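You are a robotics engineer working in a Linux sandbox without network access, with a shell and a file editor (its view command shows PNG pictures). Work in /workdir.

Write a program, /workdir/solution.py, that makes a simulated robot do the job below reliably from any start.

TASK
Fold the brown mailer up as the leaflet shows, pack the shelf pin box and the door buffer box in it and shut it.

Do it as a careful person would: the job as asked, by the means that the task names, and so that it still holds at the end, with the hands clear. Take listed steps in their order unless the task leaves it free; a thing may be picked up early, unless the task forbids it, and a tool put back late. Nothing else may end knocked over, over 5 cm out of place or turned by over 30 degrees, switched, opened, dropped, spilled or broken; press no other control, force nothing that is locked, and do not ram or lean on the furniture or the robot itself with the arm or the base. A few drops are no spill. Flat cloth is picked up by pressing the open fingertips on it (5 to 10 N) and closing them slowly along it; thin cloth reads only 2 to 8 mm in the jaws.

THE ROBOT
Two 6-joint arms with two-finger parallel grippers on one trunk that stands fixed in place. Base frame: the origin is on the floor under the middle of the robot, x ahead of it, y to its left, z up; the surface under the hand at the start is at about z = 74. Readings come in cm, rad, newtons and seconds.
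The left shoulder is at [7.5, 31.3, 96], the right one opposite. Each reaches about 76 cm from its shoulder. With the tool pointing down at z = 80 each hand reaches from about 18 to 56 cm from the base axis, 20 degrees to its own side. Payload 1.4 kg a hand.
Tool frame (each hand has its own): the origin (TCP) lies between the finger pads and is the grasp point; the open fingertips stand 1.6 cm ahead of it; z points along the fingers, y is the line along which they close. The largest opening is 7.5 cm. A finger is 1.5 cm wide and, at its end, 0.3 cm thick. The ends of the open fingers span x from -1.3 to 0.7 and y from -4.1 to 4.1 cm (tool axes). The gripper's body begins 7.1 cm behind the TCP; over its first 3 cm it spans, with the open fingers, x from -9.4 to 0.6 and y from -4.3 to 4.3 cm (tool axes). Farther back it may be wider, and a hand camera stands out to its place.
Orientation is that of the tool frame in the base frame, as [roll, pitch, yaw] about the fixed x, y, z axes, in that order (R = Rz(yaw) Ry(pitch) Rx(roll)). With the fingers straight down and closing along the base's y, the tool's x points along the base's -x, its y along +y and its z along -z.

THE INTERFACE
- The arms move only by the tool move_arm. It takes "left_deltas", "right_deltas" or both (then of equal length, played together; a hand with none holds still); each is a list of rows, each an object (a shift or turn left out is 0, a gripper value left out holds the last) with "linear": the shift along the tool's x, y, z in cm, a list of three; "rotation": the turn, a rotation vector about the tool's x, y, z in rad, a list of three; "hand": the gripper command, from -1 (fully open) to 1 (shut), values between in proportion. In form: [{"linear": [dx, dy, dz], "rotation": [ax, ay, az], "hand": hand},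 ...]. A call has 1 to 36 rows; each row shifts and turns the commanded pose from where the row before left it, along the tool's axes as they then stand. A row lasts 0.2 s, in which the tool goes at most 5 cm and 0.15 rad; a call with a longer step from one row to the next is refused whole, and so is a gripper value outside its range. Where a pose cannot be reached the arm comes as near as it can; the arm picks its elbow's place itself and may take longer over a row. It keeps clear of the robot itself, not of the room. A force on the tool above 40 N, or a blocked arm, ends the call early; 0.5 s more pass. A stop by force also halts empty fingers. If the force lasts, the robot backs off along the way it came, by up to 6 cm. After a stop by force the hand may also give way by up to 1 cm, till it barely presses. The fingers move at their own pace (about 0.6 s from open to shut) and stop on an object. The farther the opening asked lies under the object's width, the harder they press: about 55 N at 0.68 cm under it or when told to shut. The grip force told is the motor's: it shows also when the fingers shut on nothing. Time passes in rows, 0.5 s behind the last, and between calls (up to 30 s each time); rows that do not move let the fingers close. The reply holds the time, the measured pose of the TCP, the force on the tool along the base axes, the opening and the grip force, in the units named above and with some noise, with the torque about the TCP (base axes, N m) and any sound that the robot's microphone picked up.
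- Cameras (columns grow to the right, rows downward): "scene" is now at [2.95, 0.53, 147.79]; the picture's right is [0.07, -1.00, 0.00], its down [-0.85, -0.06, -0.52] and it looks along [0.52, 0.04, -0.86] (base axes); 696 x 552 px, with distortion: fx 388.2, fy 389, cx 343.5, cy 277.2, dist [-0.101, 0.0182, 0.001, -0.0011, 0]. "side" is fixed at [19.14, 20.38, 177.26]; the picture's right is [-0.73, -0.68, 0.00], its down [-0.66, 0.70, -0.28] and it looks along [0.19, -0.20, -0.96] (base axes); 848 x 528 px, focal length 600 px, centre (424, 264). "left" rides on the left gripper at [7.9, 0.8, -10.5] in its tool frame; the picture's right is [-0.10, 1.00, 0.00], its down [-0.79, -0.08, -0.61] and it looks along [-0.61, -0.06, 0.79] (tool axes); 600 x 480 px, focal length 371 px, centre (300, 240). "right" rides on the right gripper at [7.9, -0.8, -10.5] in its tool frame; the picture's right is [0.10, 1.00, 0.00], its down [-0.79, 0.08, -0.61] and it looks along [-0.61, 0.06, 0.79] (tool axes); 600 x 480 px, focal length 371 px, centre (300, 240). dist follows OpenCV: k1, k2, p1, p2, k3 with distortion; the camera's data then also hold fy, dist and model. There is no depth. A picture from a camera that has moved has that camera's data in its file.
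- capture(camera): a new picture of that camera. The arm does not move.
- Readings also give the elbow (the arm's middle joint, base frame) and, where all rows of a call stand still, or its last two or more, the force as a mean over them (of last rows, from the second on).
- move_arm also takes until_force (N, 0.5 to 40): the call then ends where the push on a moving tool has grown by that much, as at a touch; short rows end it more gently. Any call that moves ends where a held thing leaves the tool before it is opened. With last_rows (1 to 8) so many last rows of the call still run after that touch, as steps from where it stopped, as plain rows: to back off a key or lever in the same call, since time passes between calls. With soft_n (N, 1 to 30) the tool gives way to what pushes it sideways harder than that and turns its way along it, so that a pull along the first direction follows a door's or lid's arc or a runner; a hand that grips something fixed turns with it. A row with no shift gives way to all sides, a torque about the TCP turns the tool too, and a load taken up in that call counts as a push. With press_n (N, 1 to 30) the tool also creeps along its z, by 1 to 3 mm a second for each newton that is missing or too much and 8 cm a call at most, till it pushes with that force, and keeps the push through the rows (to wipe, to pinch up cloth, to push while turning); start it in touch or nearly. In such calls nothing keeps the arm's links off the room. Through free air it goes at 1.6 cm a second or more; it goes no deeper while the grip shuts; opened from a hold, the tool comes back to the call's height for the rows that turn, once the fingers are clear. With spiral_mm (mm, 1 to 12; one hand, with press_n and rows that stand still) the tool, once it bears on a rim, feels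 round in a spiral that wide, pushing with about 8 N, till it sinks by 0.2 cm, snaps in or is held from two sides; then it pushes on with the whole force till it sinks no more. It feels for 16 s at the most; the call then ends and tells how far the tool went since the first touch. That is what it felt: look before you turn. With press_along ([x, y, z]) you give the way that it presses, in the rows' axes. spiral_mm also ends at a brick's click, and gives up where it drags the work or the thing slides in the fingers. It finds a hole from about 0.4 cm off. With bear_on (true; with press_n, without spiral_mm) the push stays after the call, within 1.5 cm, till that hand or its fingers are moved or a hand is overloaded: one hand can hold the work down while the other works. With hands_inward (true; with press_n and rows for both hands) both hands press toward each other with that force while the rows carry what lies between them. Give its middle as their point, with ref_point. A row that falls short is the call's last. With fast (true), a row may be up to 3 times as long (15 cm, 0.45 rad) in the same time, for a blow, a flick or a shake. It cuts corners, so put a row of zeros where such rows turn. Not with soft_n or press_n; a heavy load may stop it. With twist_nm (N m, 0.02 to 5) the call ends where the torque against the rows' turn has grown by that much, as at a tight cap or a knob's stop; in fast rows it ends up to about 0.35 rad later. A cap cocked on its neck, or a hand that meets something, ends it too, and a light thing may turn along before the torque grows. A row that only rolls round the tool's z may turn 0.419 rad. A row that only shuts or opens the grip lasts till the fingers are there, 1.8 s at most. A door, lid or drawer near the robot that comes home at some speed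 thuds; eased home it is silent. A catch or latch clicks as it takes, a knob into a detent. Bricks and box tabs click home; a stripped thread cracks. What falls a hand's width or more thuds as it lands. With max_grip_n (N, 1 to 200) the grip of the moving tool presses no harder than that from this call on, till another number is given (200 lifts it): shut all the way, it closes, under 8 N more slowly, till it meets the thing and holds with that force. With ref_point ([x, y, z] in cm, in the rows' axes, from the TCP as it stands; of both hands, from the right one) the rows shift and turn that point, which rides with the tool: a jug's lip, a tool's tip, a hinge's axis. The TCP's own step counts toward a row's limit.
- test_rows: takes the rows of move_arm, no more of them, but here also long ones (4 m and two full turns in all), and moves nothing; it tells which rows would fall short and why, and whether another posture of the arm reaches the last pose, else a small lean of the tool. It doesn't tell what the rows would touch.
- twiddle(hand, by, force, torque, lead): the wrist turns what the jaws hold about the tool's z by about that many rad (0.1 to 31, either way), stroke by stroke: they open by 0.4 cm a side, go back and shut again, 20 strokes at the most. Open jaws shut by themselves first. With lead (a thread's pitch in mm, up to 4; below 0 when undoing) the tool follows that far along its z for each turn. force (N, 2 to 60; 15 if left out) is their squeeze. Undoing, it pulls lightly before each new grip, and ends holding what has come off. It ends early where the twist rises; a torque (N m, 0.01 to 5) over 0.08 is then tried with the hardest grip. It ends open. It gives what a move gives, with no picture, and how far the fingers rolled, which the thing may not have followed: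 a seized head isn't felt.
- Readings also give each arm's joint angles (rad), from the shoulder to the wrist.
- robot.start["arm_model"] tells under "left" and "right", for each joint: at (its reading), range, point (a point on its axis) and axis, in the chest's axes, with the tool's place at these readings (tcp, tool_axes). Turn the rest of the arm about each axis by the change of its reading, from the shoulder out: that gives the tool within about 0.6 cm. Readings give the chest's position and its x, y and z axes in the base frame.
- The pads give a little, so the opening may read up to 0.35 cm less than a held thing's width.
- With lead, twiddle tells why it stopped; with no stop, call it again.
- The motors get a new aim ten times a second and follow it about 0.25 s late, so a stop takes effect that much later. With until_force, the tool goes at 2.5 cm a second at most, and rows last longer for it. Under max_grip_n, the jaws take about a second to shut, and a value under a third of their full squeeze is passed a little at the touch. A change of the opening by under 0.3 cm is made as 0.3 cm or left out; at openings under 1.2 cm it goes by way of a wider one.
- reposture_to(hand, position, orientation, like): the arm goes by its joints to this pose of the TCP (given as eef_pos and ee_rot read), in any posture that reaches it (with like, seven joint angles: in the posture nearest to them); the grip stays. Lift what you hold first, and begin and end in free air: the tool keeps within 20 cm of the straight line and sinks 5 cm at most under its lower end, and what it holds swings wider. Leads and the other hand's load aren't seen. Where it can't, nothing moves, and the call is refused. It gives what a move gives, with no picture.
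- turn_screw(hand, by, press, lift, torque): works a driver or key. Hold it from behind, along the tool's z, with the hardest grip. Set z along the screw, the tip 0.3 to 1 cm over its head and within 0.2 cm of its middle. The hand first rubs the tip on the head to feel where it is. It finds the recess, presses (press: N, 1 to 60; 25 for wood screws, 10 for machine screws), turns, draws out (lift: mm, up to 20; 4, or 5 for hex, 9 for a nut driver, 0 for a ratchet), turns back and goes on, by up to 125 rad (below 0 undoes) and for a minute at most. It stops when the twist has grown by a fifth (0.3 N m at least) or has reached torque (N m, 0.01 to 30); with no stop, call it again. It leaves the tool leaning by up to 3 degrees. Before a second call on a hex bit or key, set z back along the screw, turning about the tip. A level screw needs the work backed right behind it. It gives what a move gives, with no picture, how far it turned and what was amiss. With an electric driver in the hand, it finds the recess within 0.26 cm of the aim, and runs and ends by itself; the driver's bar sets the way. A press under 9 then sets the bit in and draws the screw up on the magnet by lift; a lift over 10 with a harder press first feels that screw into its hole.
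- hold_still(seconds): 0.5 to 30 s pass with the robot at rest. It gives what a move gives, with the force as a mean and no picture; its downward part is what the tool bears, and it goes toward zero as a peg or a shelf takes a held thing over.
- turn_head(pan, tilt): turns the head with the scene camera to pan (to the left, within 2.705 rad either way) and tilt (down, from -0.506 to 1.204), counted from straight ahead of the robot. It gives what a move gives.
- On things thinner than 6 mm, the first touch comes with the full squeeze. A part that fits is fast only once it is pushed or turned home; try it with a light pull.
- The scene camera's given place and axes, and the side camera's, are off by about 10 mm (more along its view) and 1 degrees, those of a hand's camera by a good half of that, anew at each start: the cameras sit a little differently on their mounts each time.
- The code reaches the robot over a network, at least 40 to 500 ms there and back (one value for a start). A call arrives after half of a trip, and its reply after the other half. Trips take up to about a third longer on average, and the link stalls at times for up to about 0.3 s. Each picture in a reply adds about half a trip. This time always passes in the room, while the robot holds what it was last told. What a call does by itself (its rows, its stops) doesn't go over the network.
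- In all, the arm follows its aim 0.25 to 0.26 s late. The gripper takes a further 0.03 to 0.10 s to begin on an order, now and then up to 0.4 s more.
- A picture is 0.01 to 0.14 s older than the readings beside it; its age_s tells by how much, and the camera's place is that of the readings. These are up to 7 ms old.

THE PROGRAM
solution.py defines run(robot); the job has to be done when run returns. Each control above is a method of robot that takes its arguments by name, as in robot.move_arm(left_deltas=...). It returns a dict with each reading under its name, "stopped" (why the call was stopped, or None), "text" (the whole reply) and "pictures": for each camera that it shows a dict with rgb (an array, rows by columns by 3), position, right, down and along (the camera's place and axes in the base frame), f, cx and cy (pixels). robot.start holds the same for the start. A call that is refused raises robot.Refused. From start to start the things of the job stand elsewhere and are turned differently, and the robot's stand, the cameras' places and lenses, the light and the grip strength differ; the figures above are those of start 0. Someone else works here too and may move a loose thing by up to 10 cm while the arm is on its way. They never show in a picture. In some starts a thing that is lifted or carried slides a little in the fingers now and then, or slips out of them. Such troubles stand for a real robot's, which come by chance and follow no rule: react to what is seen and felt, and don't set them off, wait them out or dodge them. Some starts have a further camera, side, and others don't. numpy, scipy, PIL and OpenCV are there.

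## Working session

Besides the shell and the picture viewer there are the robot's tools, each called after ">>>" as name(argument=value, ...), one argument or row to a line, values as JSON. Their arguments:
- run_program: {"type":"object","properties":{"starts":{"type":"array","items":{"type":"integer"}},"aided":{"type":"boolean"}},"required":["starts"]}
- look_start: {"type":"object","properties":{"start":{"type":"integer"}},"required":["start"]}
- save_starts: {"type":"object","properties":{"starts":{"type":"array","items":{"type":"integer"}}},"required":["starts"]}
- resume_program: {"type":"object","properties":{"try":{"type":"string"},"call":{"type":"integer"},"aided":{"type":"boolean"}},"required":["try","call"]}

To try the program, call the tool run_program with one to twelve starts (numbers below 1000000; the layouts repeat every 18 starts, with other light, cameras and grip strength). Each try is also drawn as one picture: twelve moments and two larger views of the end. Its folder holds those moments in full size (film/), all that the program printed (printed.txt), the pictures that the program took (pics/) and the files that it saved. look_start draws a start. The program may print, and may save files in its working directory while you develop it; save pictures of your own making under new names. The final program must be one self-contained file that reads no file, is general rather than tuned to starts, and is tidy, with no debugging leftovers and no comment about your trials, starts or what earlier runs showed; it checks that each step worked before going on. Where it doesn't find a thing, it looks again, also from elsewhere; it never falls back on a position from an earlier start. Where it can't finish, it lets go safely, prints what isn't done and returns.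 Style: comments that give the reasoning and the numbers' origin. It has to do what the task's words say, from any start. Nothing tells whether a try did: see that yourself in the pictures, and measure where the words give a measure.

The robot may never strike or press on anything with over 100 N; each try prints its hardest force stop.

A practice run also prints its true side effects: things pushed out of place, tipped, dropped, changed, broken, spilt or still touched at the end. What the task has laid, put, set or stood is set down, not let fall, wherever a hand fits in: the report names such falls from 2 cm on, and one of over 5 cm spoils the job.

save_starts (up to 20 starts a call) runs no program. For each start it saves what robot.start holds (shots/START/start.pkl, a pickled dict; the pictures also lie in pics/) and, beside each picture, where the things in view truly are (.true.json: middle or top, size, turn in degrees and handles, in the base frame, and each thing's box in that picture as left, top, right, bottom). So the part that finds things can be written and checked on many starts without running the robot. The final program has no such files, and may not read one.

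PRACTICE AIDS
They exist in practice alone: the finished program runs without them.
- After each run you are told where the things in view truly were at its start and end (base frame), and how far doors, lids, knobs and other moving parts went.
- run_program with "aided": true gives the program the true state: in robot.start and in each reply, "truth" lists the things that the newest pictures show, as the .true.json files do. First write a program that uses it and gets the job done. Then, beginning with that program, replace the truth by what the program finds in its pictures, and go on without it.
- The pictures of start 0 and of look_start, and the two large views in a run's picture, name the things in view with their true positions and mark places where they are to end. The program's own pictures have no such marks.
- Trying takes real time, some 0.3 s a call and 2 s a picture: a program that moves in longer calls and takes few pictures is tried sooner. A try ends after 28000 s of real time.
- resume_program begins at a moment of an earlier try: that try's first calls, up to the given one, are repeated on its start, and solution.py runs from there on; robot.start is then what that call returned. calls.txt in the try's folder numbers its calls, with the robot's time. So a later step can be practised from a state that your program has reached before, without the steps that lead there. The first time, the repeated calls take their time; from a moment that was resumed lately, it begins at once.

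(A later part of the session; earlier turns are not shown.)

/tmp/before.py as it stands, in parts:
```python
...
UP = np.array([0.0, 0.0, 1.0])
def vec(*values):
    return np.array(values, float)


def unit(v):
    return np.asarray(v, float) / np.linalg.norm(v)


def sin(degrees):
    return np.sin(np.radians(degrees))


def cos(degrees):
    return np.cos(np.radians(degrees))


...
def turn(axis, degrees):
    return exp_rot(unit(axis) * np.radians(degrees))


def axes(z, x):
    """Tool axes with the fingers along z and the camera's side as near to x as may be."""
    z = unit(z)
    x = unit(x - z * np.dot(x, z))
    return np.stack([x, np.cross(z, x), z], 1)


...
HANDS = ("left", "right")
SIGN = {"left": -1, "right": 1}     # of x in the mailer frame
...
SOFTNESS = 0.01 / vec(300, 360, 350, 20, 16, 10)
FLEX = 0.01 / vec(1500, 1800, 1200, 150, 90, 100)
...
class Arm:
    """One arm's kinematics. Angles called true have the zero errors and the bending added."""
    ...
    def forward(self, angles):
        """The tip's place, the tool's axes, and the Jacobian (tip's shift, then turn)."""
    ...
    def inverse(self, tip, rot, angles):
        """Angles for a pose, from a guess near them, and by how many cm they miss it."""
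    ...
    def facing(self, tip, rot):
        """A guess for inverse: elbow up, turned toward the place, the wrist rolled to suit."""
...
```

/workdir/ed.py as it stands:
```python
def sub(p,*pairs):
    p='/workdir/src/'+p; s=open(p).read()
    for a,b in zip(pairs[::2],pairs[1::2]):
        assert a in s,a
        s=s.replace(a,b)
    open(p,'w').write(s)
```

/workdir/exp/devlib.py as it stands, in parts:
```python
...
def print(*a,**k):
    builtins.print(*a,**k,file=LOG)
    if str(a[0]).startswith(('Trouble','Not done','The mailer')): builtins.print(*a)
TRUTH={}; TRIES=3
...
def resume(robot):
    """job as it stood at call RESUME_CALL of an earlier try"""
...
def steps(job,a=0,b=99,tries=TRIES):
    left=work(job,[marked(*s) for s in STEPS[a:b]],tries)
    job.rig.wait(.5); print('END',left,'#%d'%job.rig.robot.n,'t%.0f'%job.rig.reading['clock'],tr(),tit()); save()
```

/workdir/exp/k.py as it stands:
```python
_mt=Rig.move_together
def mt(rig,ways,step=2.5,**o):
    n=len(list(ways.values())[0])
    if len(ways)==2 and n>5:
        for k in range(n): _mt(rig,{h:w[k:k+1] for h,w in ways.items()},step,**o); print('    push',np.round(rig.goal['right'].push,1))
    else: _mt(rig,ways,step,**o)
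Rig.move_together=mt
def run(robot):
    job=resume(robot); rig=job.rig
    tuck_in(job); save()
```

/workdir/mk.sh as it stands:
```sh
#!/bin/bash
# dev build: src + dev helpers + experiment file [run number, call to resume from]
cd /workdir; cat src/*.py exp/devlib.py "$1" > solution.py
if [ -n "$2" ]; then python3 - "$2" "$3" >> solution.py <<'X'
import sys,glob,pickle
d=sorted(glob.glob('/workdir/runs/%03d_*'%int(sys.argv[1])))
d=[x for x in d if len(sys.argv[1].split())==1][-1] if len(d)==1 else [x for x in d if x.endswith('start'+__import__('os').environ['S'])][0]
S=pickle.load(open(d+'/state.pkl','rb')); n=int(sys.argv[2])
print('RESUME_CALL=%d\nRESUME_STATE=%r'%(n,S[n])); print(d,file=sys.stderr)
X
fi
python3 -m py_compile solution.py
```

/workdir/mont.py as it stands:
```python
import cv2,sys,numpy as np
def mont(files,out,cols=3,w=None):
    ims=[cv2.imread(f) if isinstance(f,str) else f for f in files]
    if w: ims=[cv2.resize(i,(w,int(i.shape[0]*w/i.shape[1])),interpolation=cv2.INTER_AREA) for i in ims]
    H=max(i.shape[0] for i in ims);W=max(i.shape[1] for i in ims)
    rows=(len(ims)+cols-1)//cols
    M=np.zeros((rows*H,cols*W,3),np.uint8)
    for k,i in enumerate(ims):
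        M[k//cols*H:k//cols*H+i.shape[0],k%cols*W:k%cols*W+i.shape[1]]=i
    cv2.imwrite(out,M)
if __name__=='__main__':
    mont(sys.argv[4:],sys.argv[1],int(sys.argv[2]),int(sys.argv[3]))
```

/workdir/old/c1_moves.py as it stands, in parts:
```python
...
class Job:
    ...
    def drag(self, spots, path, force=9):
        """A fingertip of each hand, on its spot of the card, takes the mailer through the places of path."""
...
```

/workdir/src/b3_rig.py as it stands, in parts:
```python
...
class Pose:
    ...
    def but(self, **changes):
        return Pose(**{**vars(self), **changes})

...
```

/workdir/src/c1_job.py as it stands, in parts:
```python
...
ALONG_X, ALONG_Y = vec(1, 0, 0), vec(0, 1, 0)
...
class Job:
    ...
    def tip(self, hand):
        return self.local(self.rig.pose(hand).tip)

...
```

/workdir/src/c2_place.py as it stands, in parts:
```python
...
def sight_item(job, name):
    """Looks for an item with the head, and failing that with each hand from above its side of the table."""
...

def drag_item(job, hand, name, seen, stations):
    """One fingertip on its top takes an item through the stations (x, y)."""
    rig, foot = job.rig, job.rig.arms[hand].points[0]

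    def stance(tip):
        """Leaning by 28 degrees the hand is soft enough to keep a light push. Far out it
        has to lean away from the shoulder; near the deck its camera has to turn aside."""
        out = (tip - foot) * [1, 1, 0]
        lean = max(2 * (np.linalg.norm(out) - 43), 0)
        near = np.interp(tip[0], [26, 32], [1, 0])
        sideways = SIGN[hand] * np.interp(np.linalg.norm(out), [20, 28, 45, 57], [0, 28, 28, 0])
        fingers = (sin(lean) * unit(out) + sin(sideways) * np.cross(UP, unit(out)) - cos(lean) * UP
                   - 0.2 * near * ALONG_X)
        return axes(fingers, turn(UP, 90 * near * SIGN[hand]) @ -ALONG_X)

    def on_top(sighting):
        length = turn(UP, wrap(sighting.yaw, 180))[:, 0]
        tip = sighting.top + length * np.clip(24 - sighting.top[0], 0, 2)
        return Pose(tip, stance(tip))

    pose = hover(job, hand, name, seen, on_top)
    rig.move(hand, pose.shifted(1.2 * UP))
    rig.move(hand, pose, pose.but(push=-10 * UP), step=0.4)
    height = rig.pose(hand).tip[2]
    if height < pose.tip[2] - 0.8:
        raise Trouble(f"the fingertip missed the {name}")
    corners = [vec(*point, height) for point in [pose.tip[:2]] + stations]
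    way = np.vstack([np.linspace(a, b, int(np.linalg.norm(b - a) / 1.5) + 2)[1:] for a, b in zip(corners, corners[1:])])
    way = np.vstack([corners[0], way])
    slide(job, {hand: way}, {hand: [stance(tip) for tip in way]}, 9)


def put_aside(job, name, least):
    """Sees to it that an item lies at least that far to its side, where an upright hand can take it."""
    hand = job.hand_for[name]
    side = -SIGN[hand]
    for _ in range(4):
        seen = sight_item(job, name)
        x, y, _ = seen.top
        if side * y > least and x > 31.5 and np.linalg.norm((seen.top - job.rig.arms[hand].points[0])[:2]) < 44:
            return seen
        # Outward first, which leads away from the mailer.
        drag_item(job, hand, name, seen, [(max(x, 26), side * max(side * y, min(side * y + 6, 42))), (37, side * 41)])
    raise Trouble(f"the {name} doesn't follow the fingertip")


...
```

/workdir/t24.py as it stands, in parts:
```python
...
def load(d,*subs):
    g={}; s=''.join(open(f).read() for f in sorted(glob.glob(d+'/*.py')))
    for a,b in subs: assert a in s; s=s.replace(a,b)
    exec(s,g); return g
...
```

View /workdir/runs/095_start768876/film.png

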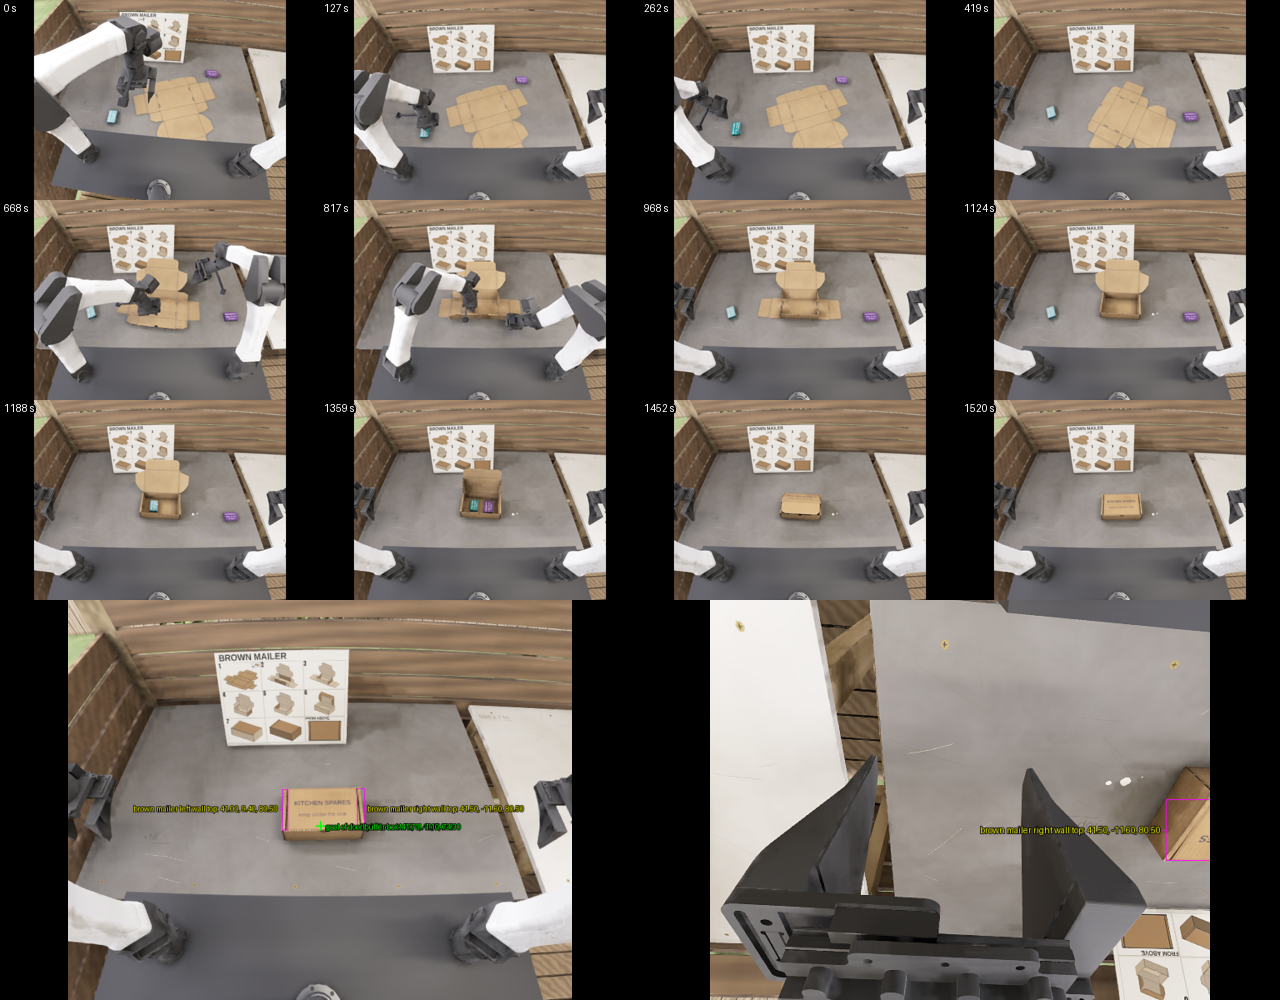

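```bash
cd /workdir && python3 - <<'X'
import cv2,glob,numpy as np
from mont import mont
d='runs/095_start768876/pics/'
ims=[]
for n in (35,49,63,76,94,106,118,129,146,157,168):
    im=cv2.imread(d+'%03d_scene.png'%n)[270:430,100:280]
    im=cv2.resize(im,None,fx=1.2,fy=1.2); cv2.putText(im,str(n),(3,15),0,0.5,(0,0,255)); ims.append(im)
ims.append(np.zeros_like(ims[0]))
for n in (37,51,65,78,96,108,120,131,148,159):
    im=cv2.resize(cv2.imread(d+'%03d_left.png'%n),(216,173),interpolation=cv2.INTER_AREA); cv2.putText(im,str(n),(3,15),0,0.5,(0,0,255)); ims.append(im)
mont(ims,'v/drag.png',6)
ims=[]
for r in sorted(glob.glob('runs/095_*')):
    f=sorted(glob.glob(r+'/film/*.png'))[-1]; im=cv2.imread(f); h,w=im.shape[:2]
    im=cv2.resize(im[int(h*.36):int(h*.68),int(w*.34):int(w*.66)],(240,190)); cv2.putText(im,r[14:],(3,15),0,0.5,(0,0,255)); ims.append(im)
mont(ims,'v/ends95.png',4)
X
```

```text
(no output)
```

View /workdir/v/drag.png

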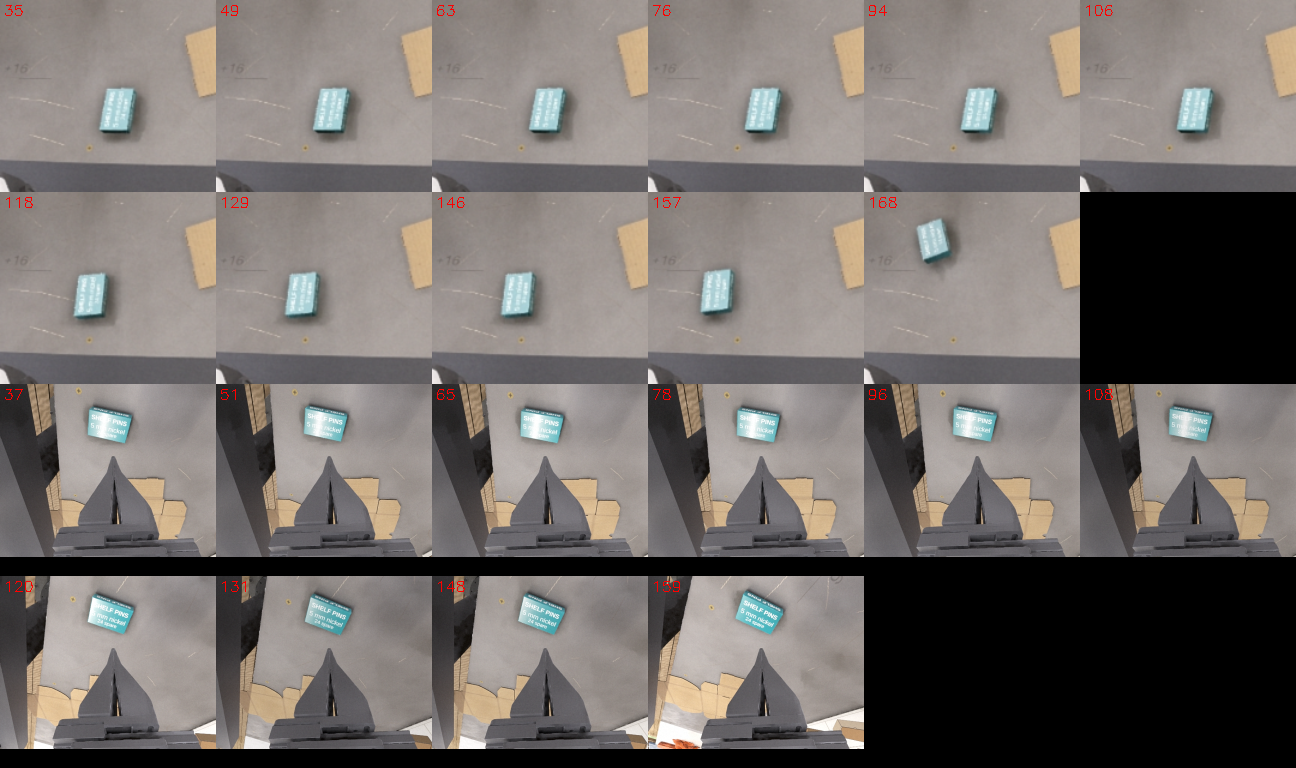

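View /workdir/v/ends95.png

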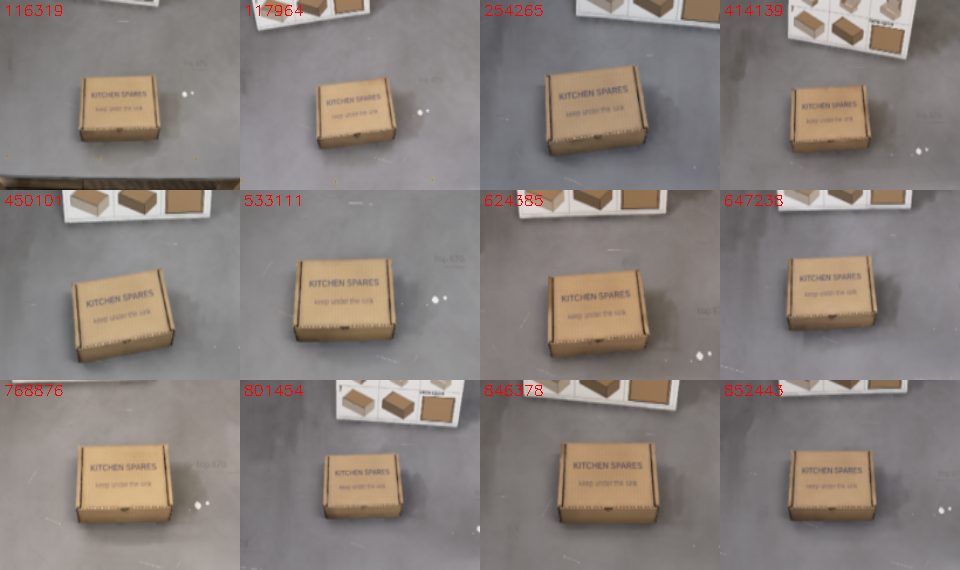

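```bash
cd /workdir && echo 'def run(robot): steps(resume(robot),0,2,1)' > exp/k.py && ./mk.sh exp/k.py
```

```text
(no output)
```

>>> run_program(
  starts=[768876],
  aided=true,
)

```text
start 768876: the program ran to its end; ended at 172 s after 71 calls; force stops 0; side effects: none; picture: runs/096_start768876/film.png
truly, at the start (base frame, cm): brown mailer middle [43.3, -4.9, 74.1], turned 108.0 degrees; shelf pin box middle [27.4, 28.9, 74.9], turned 1.0 degrees; brown mailer inside top [42.9, -5.0, 74.3], turned 108.0 degrees; door buffer box middle [62.9, -28.6, 74.9], turned -90.0 degrees; brown mailer right back ear middle [29.9, 4.9, 74.1], turned to 0.0 degrees (shut 90.0, open 0.0); brown mailer right lid wing middle [20.9, 0.5, 74.1], turned to 0.0 degrees (shut 90.0, open 0.0); brown mailer right inner wall middle [36.8, 15.0, 74.1], turned to 0.0 degrees (shut 90.0, open 0.0); brown mailer right wall top middle [37.9, 11.7, 74.1], turned to 0.0 degrees (shut 90.0, open 0.0); brown mailer right outer wall middle [39.0, 8.4, 74.1], turned to 0.0 degrees (shut 90.0, open 0.0); brown mailer back wall middle [34.0, -7.9, 74.1], turned to -0.0 degrees (shut 90.0, open 0.0); brown mailer lid middle [24.8, -10.9, 74.1], turned to 0.0 degrees (shut 90.0, open 0.0); brown mailer right front ear middle [48.3, 10.9, 74.1], turned to -0.0 degrees (shut 90.0, open 0.0); brown mailer tuck flap middle [16.0, -13.8, 74.1], turned to -0.0 degrees (shut 90.0, open 0.0); brown mailer left lid wing middle [28.4, -22.4, 74.1], turned to 0.0 degrees (shut 90.0, open 0.0); brown mailer left back ear middle [38.3, -20.7, 74.1], turned to 0.0 degrees (shut 90.0, open 0.0); brown mailer front wall middle [52.6, -1.8, 74.1], turned to 0.0 degrees (shut 90.0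, open 0.0)
truly, at the end (base frame, cm): brown mailer middle [43.3, -4.9, 74.1], turned 108.0 degrees; shelf pin box middle [38.9, 40.1, 74.9], turned 33.0 degrees; brown mailer inside top [42.9, -5.0, 74.3], turned 108.0 degrees; door buffer box middle [35.9, -40.9, 74.9], turned -116.0 degrees; brown mailer left lid wing middle [28.4, -22.4, 74.1], turned to 0.0 degrees (shut 90.0, open 0.0); brown mailer left back ear middle [38.3, -20.7, 74.1], turned to 0.0 degrees (shut 90.0, open 0.0); brown mailer tuck flap middle [16.0, -13.8, 74.1], turned to -0.0 degrees (shut 90.0, open 0.0); brown mailer right inner wall middle [36.8, 15.0, 74.1], turned to 0.0 degrees (shut 90.0, open 0.0); brown mailer lid middle [24.8, -10.9, 74.1], turned to 0.0 degrees (shut 90.0, open 0.0); brown mailer left inner wall middle [49.8, -24.8, 74.1], turned to 0.0 degrees (shut 90.0, open 0.0)
truly, parts that move: brown mailer right back ear turns from 90 (shut) to 0 (open) degrees: 0 at the start, 0 to 0 on the way, 0 at the end; brown mailer right lid wing turns from 90 (shut) to 0 (open) degrees: 0 at the start, 0 to 0 on the way, 0 at the end; brown mailer right inner wall turns from 90 (shut) to 0 (open) degrees: 0 at the start, 0 to 0 on the way, 0 at the end; brown mailer right wall top turns from 90 (shut) to 0 (open) degrees: 0 at the start, 0 to 0 on the way, 0 at the end; brown mailer right outer wall turns from 90 (shut) to 0 (open) degrees: 0 at the start, 0 to 0 on the way, 0 at the end; brown mailer back wall turns from 90 (shut) to 0 (open) degrees: -0 at the start, -0 to -0 on the way, -0 at the end; brown mailer lid turns from 90 (shut) to 0 (open) degrees: 0 at the start, 0 to 0 on the way, 0 at the end; brown mailer right front ear turns from 90 (shut) to 0 (open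) degrees: -0 at the start, -0 to -0 on the way, -0 at the end
```

```bash
cd /workdir && sed -n '/^STEP move/,$p' runs/096_start768876/log.txt | head -36 | cut -c1-150; echo; sed -n '/^STEP move/,$p' runs/094_start708/log.txt | sed -n 5,12p | cut -c1-150
```

```text
STEP move the two small boxes out of the way #27 t61 T 43.3 -4.9 108 s[27.4, 28.9, 74.9]1 d[62.9, -28.6, 74.9]-90
  ITEM shelf ([26.9, 29.1, 75.9], 2, True) | s[27.4, 28.9, 74.9]1 d[62.9, -28.6, 74.9]-90
  ITEM door  ([63.0, -27.5, 75.8], 92, True) | s[27.4, 28.9, 74.9]1 d[62.9, -28.6, 74.9]-90
  ITEM shelf ([26.9, 29.1, 75.9], 2, True) | s[27.4, 28.9, 74.9]1 d[62.9, -28.6, 74.9]-90
#31 hover<drag_item l 37.0,2.7,11.8 e0.1,-0.1,0.1 F-1,-0,2 g0.00/38.1 | s[27.4, 28.9, 74.9]1 d[62.9, -28.6, 74.9]-90
  ITEM shelf ([26.3, 29.3, 75.9], 2, True) | s[27.4, 28.9, 74.9]1 d[62.9, -28.6, 74.9]-90
#33 drag_item<put_aside l 37.1,5.1,3.2 e-0.1,0.0,0.1 F1,-0,3 g0.00/39.1 | s[27.4, 28.9, 74.9]1 d[62.9, -28.6, 74.9]-90
#34 drag_item<put_aside l 36.8,4.9,1.8 e-0.4,-0.2,-0.1 F-2,-2,4 g0.00/38.4 | s[27.4, 28.9, 74.9]1 d[62.9, -28.6, 74.9]-90
#36 slide<drag_item l 46.1,-11.2,0.8 e1.3,-2.3,-1.0 F1,-0,-0 g0.00/38.7 | s[29.4, 32.9, 74.9]18 d[62.9, -28.6, 74.9]-90
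#37 slide<drag_item l 45.7,-9.2,1.1 e0.9,-0.4,-0.7 F-2,4,2 g0.00/38.4 | s[29.4, 32.9, 74.9]18 d[62.9, -28.6, 74.9]-90
#38 lift_off<slide l 45.0,-8.9,10.6 e0.2,-0.1,-0.2 F1,-3,-2 g0.00/39.1 | T 43.3 -4.9 108
#39 park<sight_item l 54.3,3.7,24.7 e-0.1,-0.1,-0.3 F1,-3,1 g7.46/0.0 | s[29.4, 32.9, 74.9]18 d[62.9, -28.6, 74.9]-90
  ITEM shelf ([28.8, 33.1, 75.9], 19, True) | s[29.4, 32.9, 74.9]18 d[62.9, -28.6, 74.9]-90
#41 hover<drag_item l 41.3,0.3,12.1 e-0.2,0.1,0.4 F1,2,1 g0.00/36.9 | s[29.4, 32.9, 74.9]18 d[62.9, -28.6, 74.9]-90
  ITEM shelf ([28.1, 33.4, 75.9], 19, True) | s[29.4, 32.9, 74.9]18 d[62.9, -28.6, 74.9]-90
#43 drag_item<put_aside l 40.6,2.0,3.3 e0.0,-0.1,0.2 F0,-1,1 g0.00/37.7 | s[29.4, 32.9, 74.9]18 d[62.9, -28.6, 74.9]-90
#44 drag_item<put_aside l 40.5,2.0,1.7 e-0.1,-0.0,-0.2 F1,1,5 g0.00/37.0 | s[29.4, 32.9, 74.9]18 d[62.9, -28.6, 74.9]-90
#46 slide<drag_item l 45.0,-9.7,1.6 e0.2,-0.9,-0.1 F-1,6,7 g0.00/37.2 | s[39.1, 40.2, 74.9]33 d[62.9, -28.6, 74.9]-90
#47 slide<drag_item l 45.1,-9.9,1.6 e0.2,-1.0,-0.1 F1,-3,8 g0.00/37.2 | s[39.1, 40.2, 74.9]33 d[62.9, -28.6, 74.9]-90
#48 lift_off<slide l 44.8,-8.8,10.6 e-0.0,0.0,-0.2 F1,0,-1 g0.00/37.3 | T 43.3 -4.9 108
#49 park<sight_item l 54.3,3.7,24.8 e-0.1,-0.1,-0.2 F2,-3,2 g7.49/0.1 | s[38.9, 40.1, 74.9]33 d[62.9, -28.6, 74.9]-90
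  ITEM shelf ([37.9, 40.3, 75.9], 33, True) | s[38.9, 40.1, 74.9]33 d[62.9, -28.6, 74.9]-90
  ITEM door  ([63.0, -27.5, 75.8], 92, True) | s[38.9, 40.1, 74.9]33 d[62.9, -28.6, 74.9]-90
#52 hover<drag_item r -26.9,-6.4,10.9 e0.1,0.2,0.3 F2,6,0 g0.00/40.9 | s[38.9, 40.1, 74.9]33 d[62.9, -28.6, 74.9]-90
  ITEM door  ([63.1, -27.8, 75.8], 91, True) | s[38.9, 40.1, 74.9]33 d[62.9, -28.6, 74.9]-90
#54 drag_item<put_aside r -28.5,-10.9,3.3 e0.2,0.3,0.3 F3,6,2 g0.00/41.6 | s[38.9, 40.1, 74.9]33 d[59.3, -32.0, 74.9]-91
#55 drag_item<put_aside r -28.7,-11.3,1.5 e0.0,-0.1,-0.3 F-1,-5,4 g0.00/41.4 | s[38.9, 40.1, 74.9]33 d[59.2, -32.1, 74.9]-90
#57 slide<drag_item r -32.9,19.7,0.7 e-0.2,1.9,-0.8 F-1,-2,-2 g0.00/41.2 | s[38.9, 40.1, 74.9]33 d[50.8, -32.7, 74.9]-114
#58 slide<drag_item r -33.6,18.0,0.7 e-0.9,0.2,-0.8 F-3,-2,-2 g0.00/41.7 | s[38.9, 40.1, 74.9]33 d[50.8, -32.7, 74.9]-114
#59 lift_off<slide r -32.7,17.8,10.0 e0.1,-0.0,-0.5 F-0,-1,-2 g0.00/41.3 | T 43.3 -4.9 108
#60 park<sight_item r -32.4,33.4,24.9 e0.2,-0.2,-0.1 F-2,-2,2 g7.49/0.1 | s[38.9, 40.1, 74.9]33 d[50.8, -32.7, 74.9]-114
  ITEM door  ([51.0, -31.8, 75.8], 67, True) | s[38.9, 40.1, 74.9]33 d[50.8, -32.7, 74.9]-114
#62 hover<drag_item r -32.7,3.5,10.9 e-0.4,-0.2,0.1 F3,5,-1 g0.00/39.0 | s[38.9, 40.1, 74.9]33 d[50.8, -32.7, 74.9]-114
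  ITEM door  ([50.9, -32.0, 75.8], 67, True) | s[38.9, 40.1, 74.9]33 d[50.8, -32.7, 74.9]-114
#64 drag_item<put_aside r -29.3,1.4,3.1 e-0.6,-0.3,0.1 F2,3,1 g0.00/38.8 | s[38.9, 40.1, 74.9]33 d[50.8, -32.7, 74.9]-114
#65 drag_item<put_aside r -29.1,1.6,1.9 e-0.4,-0.1,0.1 F0,2,11 g0.00/39.4 | s[38.9, 40.1, 74.9]33 d[50.8, -32.7, 74.9]-114

#31 hover<drag_item l 36.9,2.8,11.9 e0.2,0.1,0.1 F0,2,0 g0.00/41.4 | s[27.4, 28.9, 74.9]1 d[62.9, -28.6, 74.9]-90
  ITEM shelf ([26.2, 29.2, 75.9], 2, True) | s[27.4, 28.9, 74.9]1 d[62.9, -28.6, 74.9]-90
#33 drag_item<put_aside l 37.2,5.0,3.2 e-0.0,-0.0,0.1 F-1,0,1 g0.00/42.2 | s[27.4, 28.9, 74.9]1 d[62.9, -28.6, 74.9]-90
#34 drag_item<put_aside l 37.0,4.8,1.7 e-0.3,-0.2,-0.2 F0,1,5 g0.00/41.1 | s[27.4, 28.9, 74.9]1 d[62.9, -28.6, 74.9]-90
#36 slide<drag_item l 45.2,-9.6,1.5 e0.3,-0.6,-0.3 F-2,7,7 g0.00/41.8 | s[38.2, 40.2, 74.9]19 d[62.9, -28.6, 74.9]-90
#37 slide<drag_item l 45.2,-9.9,1.6 e0.3,-0.9,-0.2 F0,-3,8 g0.00/41.8 | s[38.2, 40.2, 74.9]19 d[62.9, -28.6, 74.9]-90
#38 lift_off<slide l 45.0,-9.0,10.4 e0.1,-0.0,-0.3 F0,0,-4 g0.00/41.6 | T 43.3 -4.9 108
#39 park<sight_item l 54.4,3.3,24.9 e-0.1,-0.2,-0.1 F0,-3,1 g7.46/0.1 | s[38.1, 40.0, 74.9]19 d[62.9, -28.6, 74.9]-90
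```

```bash
cd /workdir; cat > t_drag.py <<'X'
import glob,re,pickle,sys,numpy as np
exec(''.join(open(f).read() for f in sorted(glob.glob('src/*.py'))))
st=pickle.load(open(sorted(glob.glob('shots/*/start.pkl'))[0],'rb'))
arms={h:Arm(st['arm_model'][h],vec(*st['chest position'])) for h in HANDS}
def stance(hand,tip):
    foot=arms[hand].points[0]
    out = (tip - foot) * [1, 1, 0]
    lean = max(2 * (np.linalg.norm(out) - 43), 0)
    near = np.interp(tip[0], [26, 32], [1, 0])
    sideways = SIGN[hand] * np.interp(np.linalg.norm(out), [20, 28, 45, 57], [0, 28, 28, 0])
    fingers = (sin(lean) * unit(out) + sin(sideways) * np.cross(UP, unit(out)) - cos(lean) * UP - 0.2 * near * ALONG_X)
    return axes(fingers, turn(UP, 90 * near * SIGN[hand]) @ -ALONG_X)
def comp(hand,tip,stance=stance):
    a=arms[hand]; R=stance(hand,tip); q,miss=a.inverse(tip,R,a.facing(tip,R)); J=a.forward(q)[2][:3]
    return (J*(SOFTNESS+FLEX))@J.T,miss,q
if __name__=='__main__':
    rows=[]
    for f in sorted(sum([glob.glob('runs/%03d_*/log.txt'%int(r)) for r in sys.argv[1:]],[])):
        L=open(f).read().splitlines()
        for i,l in enumerate(L):
            if 'slide<drag_item' in l and 'drag_item<' in L[i-1]:
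                h='left' if l.split()[2]=='l' else 'right'
                P=lambda s:[np.array(eval(x)) for x in re.findall(r'[sd](\[[^\]]*\])',s)]
                a,b=P(L[i-1]),P(l); k=np.argmax([-SIGN[h]*p[1] for p in a])
                rows.append((h,a[k][0],a[k][1],np.linalg.norm(b[k]-a[k]),np.linalg.norm(b[k][:2]-[37,-41*SIGN[h]]),comp(h,a[k]+UP)[0][2,2],f[5:-8],L[i-1].split()[5]))
    print(len(rows),'drags;',sum(r[4]>4.5 for r in rows),'short')
    for r in sorted(rows):
        if r[4]>4.5: print('%s from %.0f %.0f moved %.1f left %.1f czz %.3f %s %s'%r)
    print('czz ok:',np.percentile([r[5] for r in rows if r[4]<=4.5],[0,10,25,50,100]).round(3))
X
python3 t_drag.py 85 86 87 88 89 93 94 96; python3 - <<'X'
from t_drag import *
for x in (20,23,26,29,32,38,45,50,55,60,65):
    print(x,' '.join('%.3f%s'%(c[0][2,2],'!' if c[1]>.3 else ' ') for c in (comp('left',vec(x,y,75.9)) for y in (15,22,29,35,41,48))))
X
```

```text
70 drags; 3 short
left from 27 29 moved 4.5 left 11.1 czz 0.039 096_start768876 F-2,-2,4
left from 59 42 moved 0.0 left 22.1 czz 0.145 089_start434 F-1,-0,2
right from 59 -32 moved 8.4 left 16.1 czz 0.134 096_start768876 F-1,-5,4
czz ok: [0.032 0.041 0.102 0.114 0.202]
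20 0.041  0.037  0.036  0.037  0.040  0.030!
23 0.049  0.041  0.040  0.040  0.041  0.026!
26 0.062  0.041  0.043  0.040  0.029  0.029!
29 0.093  0.054  0.040  0.035  0.035  0.043 
32 0.111  0.090  0.067  0.064  0.072  0.071 
38 0.120  0.108  0.097  0.091  0.087  0.088 
45 0.137  0.125  0.115  0.110  0.108  0.110 
50 0.135  0.135  0.128  0.123  0.117  0.107 
55 0.132  0.124  0.119  0.116  0.115  0.124 
60 0.167  0.149  0.142  0.142  0.152  0.178 
65 0.237  0.213  0.204  0.208  0.222  0.253 
```

```bash
cd /workdir && python3 - <<'X'
from t_drag import *
print(arms['left'].limits.round(2))
def make(inw,far):
  def stance2(hand,tip):
    foot=arms[hand].points[0]
    out = (tip - foot) * [1, 1, 0]
    lean = np.interp(np.linalg.norm(out), [22, far, 43, 73], [-inw, 0, 0, 60])
    near = np.interp(tip[0], [26, 32], [1, 0])
    sideways = SIGN[hand] * np.interp(np.linalg.norm(out), [20, 28, 45, 57], [0, 28, 28, 0])
    fingers = (sin(lean) * unit(out) + sin(sideways) * np.cross(UP, unit(out)) - cos(lean) * UP - 0.2 * near * ALONG_X)
    return axes(fingers, turn(UP, 90 * near * SIGN[hand]) @ -ALONG_X)
  return stance2
for inw,far in ((0,30),(15,30)):
  s=make(inw,far); print(inw,far)
  for x in (20,23,26,29,32,35,38):
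    o=[]
    for y in (15,22,29,35,41,48):
        tip=vec(x,y,75.9); c=comp('left',tip,s); R=s('left',tip); a=arms['left']
        q,m=a.inverse(tip-10*R[:,2],R,c[2]); q2,m2=a.inverse(tip+9*UP,R,c[2])
        o.append('%.3f%s L%2.0f p%.1f r%4.1f'%(c[0][2,2],'!' if max(c[1],m,m2)>1 else ' ',np.degrees(np.arccos(-R[2,2])),max(q[3],q2[3]),c[2][5]))
    print(x,' | '.join(o))
X
```

```text
[[-2.58 -1.54  0.03 -1.54  0.03 -2.06]
 [ 3.02  2.06  3.05  1.54  3.11  2.06]]
0 30
20 0.041  L13 p1.0 r-0.8 | 0.037  L11 p1.0 r-1.0 | 0.036  L11 p1.1 r-1.3 | 0.037  L11 p1.1 r-1.6 | 0.040  L11 p1.0 r-1.9 | 0.030! L 7 p1.0 r-2.1
23 0.049  L18 p1.1 r-0.9 | 0.041  L11 p1.0 r-1.0 | 0.040  L11 p1.0 r-1.3 | 0.040  L11 p1.1 r-1.6 | 0.041  L11 p1.0 r-1.9 | 0.026! L11 p1.0 r-2.1
26 0.062  L24 p1.1 r-1.0 | 0.041  L14 p1.1 r-1.2 | 0.043  L11 p1.1 r-1.3 | 0.040  L11 p1.1 r-1.6 | 0.029  L11 p1.1 r-2.0 | 0.029! L17 p1.1 r-2.1
29 0.093  L27 p1.1 r-0.5 | 0.054  L17 p1.0 r-0.6 | 0.040  L12 p1.0 r-0.8 | 0.035  L12 p1.0 r-1.0 | 0.035  L17 p1.0 r-1.3 | 0.043  L23 p1.1 r-1.5
32 0.111  L25 p1.1 r 0.2 | 0.090  L23 p1.0 r-0.0 | 0.067  L20 p1.0 r-0.2 | 0.064  L21 p1.0 r-0.4 | 0.072  L25 p1.0 r-0.6 | 0.071  L25 p1.1 r-0.7
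35 0.115  L25 p1.1 r 0.2 | 0.102  L25 p1.1 r-0.0 | 0.091  L25 p1.0 r-0.2 | 0.084  L25 p1.1 r-0.4 | 0.079  L25 p1.1 r-0.5 | 0.079  L25 p1.1 r-0.7
38 0.120  L25 p1.2 r 0.1 | 0.108  L25 p1.1 r-0.0 | 0.097  L25 p1.1 r-0.2 | 0.091  L25 p1.1 r-0.4 | 0.087  L25 p1.1 r-0.5 | 0.088  L25 p1.2 r-0.6
15 30
20 0.106  L24 p1.3 r-0.8 | 0.101  L25 p1.2 r-1.0 | 0.093  L25 p1.2 r-1.3 | 0.081  L25 p1.2 r-1.7 | 0.070  L24 p1.2 r-2.0 | 0.050! L20 p1.2 r-2.1
23 0.106  L27 p1.3 r-1.0 | 0.104  L25 p1.3 r-1.1 | 0.095  L25 p1.2 r-1.4 | 0.086  L25 p1.2 r-1.6 | 0.075  L24 p1.3 r-1.9 | 0.040! L19 p1.2 r-2.1
26 0.097  L28 p1.3 r-1.1 | 0.104  L26 p1.3 r-1.2 | 0.099  L25 p1.3 r-1.4 | 0.087  L25 p1.3 r-1.6 | 0.061  L23 p1.3 r-2.0 | 0.037! L21 p1.2 r-2.1
29 0.107  L28 p1.2 r-0.5 | 0.094  L22 p1.2 r-0.6 | 0.090  L21 p1.2 r-0.8 | 0.077  L20 p1.2 r-1.0 | 0.057  L21 p1.2 r-1.3 | 0.045  L23 p1.1 r-1.5
32 0.111  L25 p1.1 r 0.2 | 0.101  L24 p1.1 r-0.0 | 0.087  L21 p1.1 r-0.2 | 0.081  L22 p1.1 r-0.4 | 0.079  L25 p1.1 r-0.6 | 0.071  L25 p1.1 r-0.7
35 0.115  L25 p1.1 r 0.2 | 0.102  L25 p1.1 r-0.0 | 0.095  L25 p1.1 r-0.2 | 0.086  L25 p1.1 r-0.4 | 0.079  L25 p1.1 r-0.5 | 0.079  L25 p1.1 r-0.7
38 0.120  L25 p1.2 r 0.1 | 0.108  L25 p1.1 r-0.0 | 0.097  L25 p1.1 r-0.2 | 0.091  L25 p1.1 r-0.4 | 0.087  L25 p1.1 r-0.5 | 0.088  L25 p1.2 r-0.6
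```

```bash
cd /workdir && python3 - <<'X'
from ed import sub
sub('c2_place.py',
'def drag_item(job, hand, name, seen, stations):','def drag_item(job, hand, name, seen, stations, force):',
'''        """Leaning by 28 degrees the hand is soft enough to keep a light push. Far out it
        has to lean away from the shoulder; near the deck its camera has to turn aside."""''',
'''        """Leaning by some 25 degrees the hand is soft enough to keep a light push. For the sake of the
        reach the fingers point back near the shoulder, sideways in the middle, and outward far out.
        Near the deck the camera has to turn aside, as far as the wrist's roll allows."""''',
'''        lean = max(2 * (np.linalg.norm(out) - 43), 0)
''','''        lean = np.interp(np.linalg.norm(out), [22, 30, 43, 73], [-15, 0, 0, 60])
''',
'''        return axes(fingers, turn(UP, 90 * near * SIGN[hand]) @ -ALONG_X)''',
'''        aside = near * np.interp(abs(tip[1]), [36, 48], [90, 50])
        return axes(fingers, turn(UP, aside * SIGN[hand]) @ -ALONG_X)''',
'pose.but(push=-10 * UP), step=0.4)\n    height','pose.but(push=-force * UP), step=0.4)\n    height',
'[stance(tip) for tip in way]}, 9)','[stance(tip) for tip in way]}, force - 1)',
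'''    for _ in range(4):
        seen = sight_item(job, name)''','''    # The joints' friction takes up a part of a light push, so each further pull bears down harder.
    for force in (10, 12, 14, 16):
        seen = sight_item(job, name)''',
'''        drag_item(job, hand, name, seen, [(max(x, 26), side * max(side * y, min(side * y + 6, 42))), (37, side * 41)])''',
'''        outward = max(x, 26), side * max(side * y, min(side * y + 6, 42))
        drag_item(job, hand, name, seen, [outward, (37, side * 41)], force)''')
X
python3 - <<'X'
from t_drag import *
import re,textwrap
src=open('src/c2_place.py').read(); body=textwrap.dedent(src[src.index('    def stance(tip)'):src.index('    def on_top(sighting)')])
for hand in HANDS:
  g=dict(globals(),hand=hand,foot=arms[hand].points[0]); exec(body,g); s=lambda h,t:g['stance'](t)
  for x in (20,23,26,29,32):
    o=[]
    for y in (15,22,29,35,41,45,48,52):
        tip=vec(x,-SIGN[hand]*y,75.9); c=comp(hand,tip,s); R=s(hand,tip); a=arms[hand]
        q,m=a.inverse(tip-10*R[:,2],R,c[2]); q2,m2=a.inverse(tip+9*UP,R,c[2]); cam=tip+R@vec(8.5,0,-12.5)
        o.append('%.2f%s r%4.1f c%2.0f'%(c[0][2,2],'!' if max(c[1],m,m2)>.5 else ' ',max(abs(c[2][5]),abs(q[5])),cam[0]))
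    print(x,'|'.join(o))
X
cat > exp/k.py <<'X'
_di=drag_item
def drag_item(job,hand,name,seen,stations,force): _di(job,hand,name,seen,stations,20 if HARD[0] else force)
HARD=[0]
def run(robot):
    job=resume(robot); HARD[0]=abs(TRUTH['brown mailer']['yaw']+101)<1.5
    steps(job,0,2,1)
X
./mk.sh exp/k.py; python3 -c "print([n%18 for n in (768876,5010,5028,5008,5026,5011,5015,5019)])"
```

```text
20 0.11  r 0.9 c25|0.10  r 1.1 c25|0.09  r 1.4 c25|0.08  r 1.7 c25|0.08  r 1.7 c22|0.08  r 1.6 c20|0.07  r 1.7 c17|0.04  r 1.9 c14
23 0.11  r 1.0 c29|0.10  r 1.1 c28|0.10  r 1.4 c28|0.09  r 1.6 c28|0.09  r 1.6 c25|0.07  r 1.7 c22|0.06  r 1.7 c19|0.04  r 1.9 c16
26 0.10  r 1.2 c31|0.10  r 1.2 c32|0.10  r 1.4 c31|0.09  r 1.7 c31|0.07  r 1.7 c27|0.06  r 1.7 c23|0.05  r 1.7 c20|0.04  r 1.8 c19
29 0.11  r 0.6 c28|0.09  r 0.7 c28|0.09  r 0.8 c27|0.08  r 1.1 c26|0.06  r 1.2 c23|0.06  r 1.3 c21|0.05  r 1.3 c19|0.05  r 1.4 c19
32 0.11  r 0.2 c26|0.10  r 0.1 c26|0.09  r 0.3 c25|0.08  r 0.5 c24|0.08  r 0.7 c22|0.07  r 0.8 c21|0.07  r 0.9 c21|0.07  r 0.9 c20
20 0.11  r 0.9 c25|0.10  r 1.1 c25|0.09  r 1.4 c25|0.08  r 1.7 c25|0.08  r 1.7 c22|0.08  r 1.6 c20|0.07  r 1.6 c17|0.04  r 1.9 c14
23 0.11  r 1.0 c29|0.10  r 1.1 c28|0.10  r 1.4 c28|0.09  r 1.6 c28|0.09  r 1.6 c25|0.07  r 1.7 c22|0.06  r 1.7 c19|0.04  r 1.9 c16
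26 0.10  r 1.2 c31|0.10  r 1.2 c32|0.10  r 1.4 c31|0.09  r 1.7 c31|0.07  r 1.7 c27|0.06  r 1.7 c23|0.05  r 1.7 c20|0.04  r 1.8 c19
29 0.11  r 0.6 c28|0.09  r 0.7 c28|0.09  r 0.8 c27|0.08  r 1.1 c26|0.06  r 1.2 c23|0.06  r 1.3 c21|0.05  r 1.3 c19|0.05  r 1.4 c19
32 0.11  r 0.2 c26|0.10  r 0.1 c26|0.09  r 0.3 c25|0.08  r 0.5 c24|0.08  r 0.7 c22|0.07  r 0.8 c21|0.07  r 0.9 c21|0.07  r 0.9 c20
[6, 6, 6, 4, 4, 7, 11, 15]
```

```bash
cd /workdir && python3 -c "
from ed import sub
sub('c2_place.py','[36, 48], [90, 50]','[38, 48], [90, 60]')" && ./mk.sh exp/k.py
```

```text
(no output)
```

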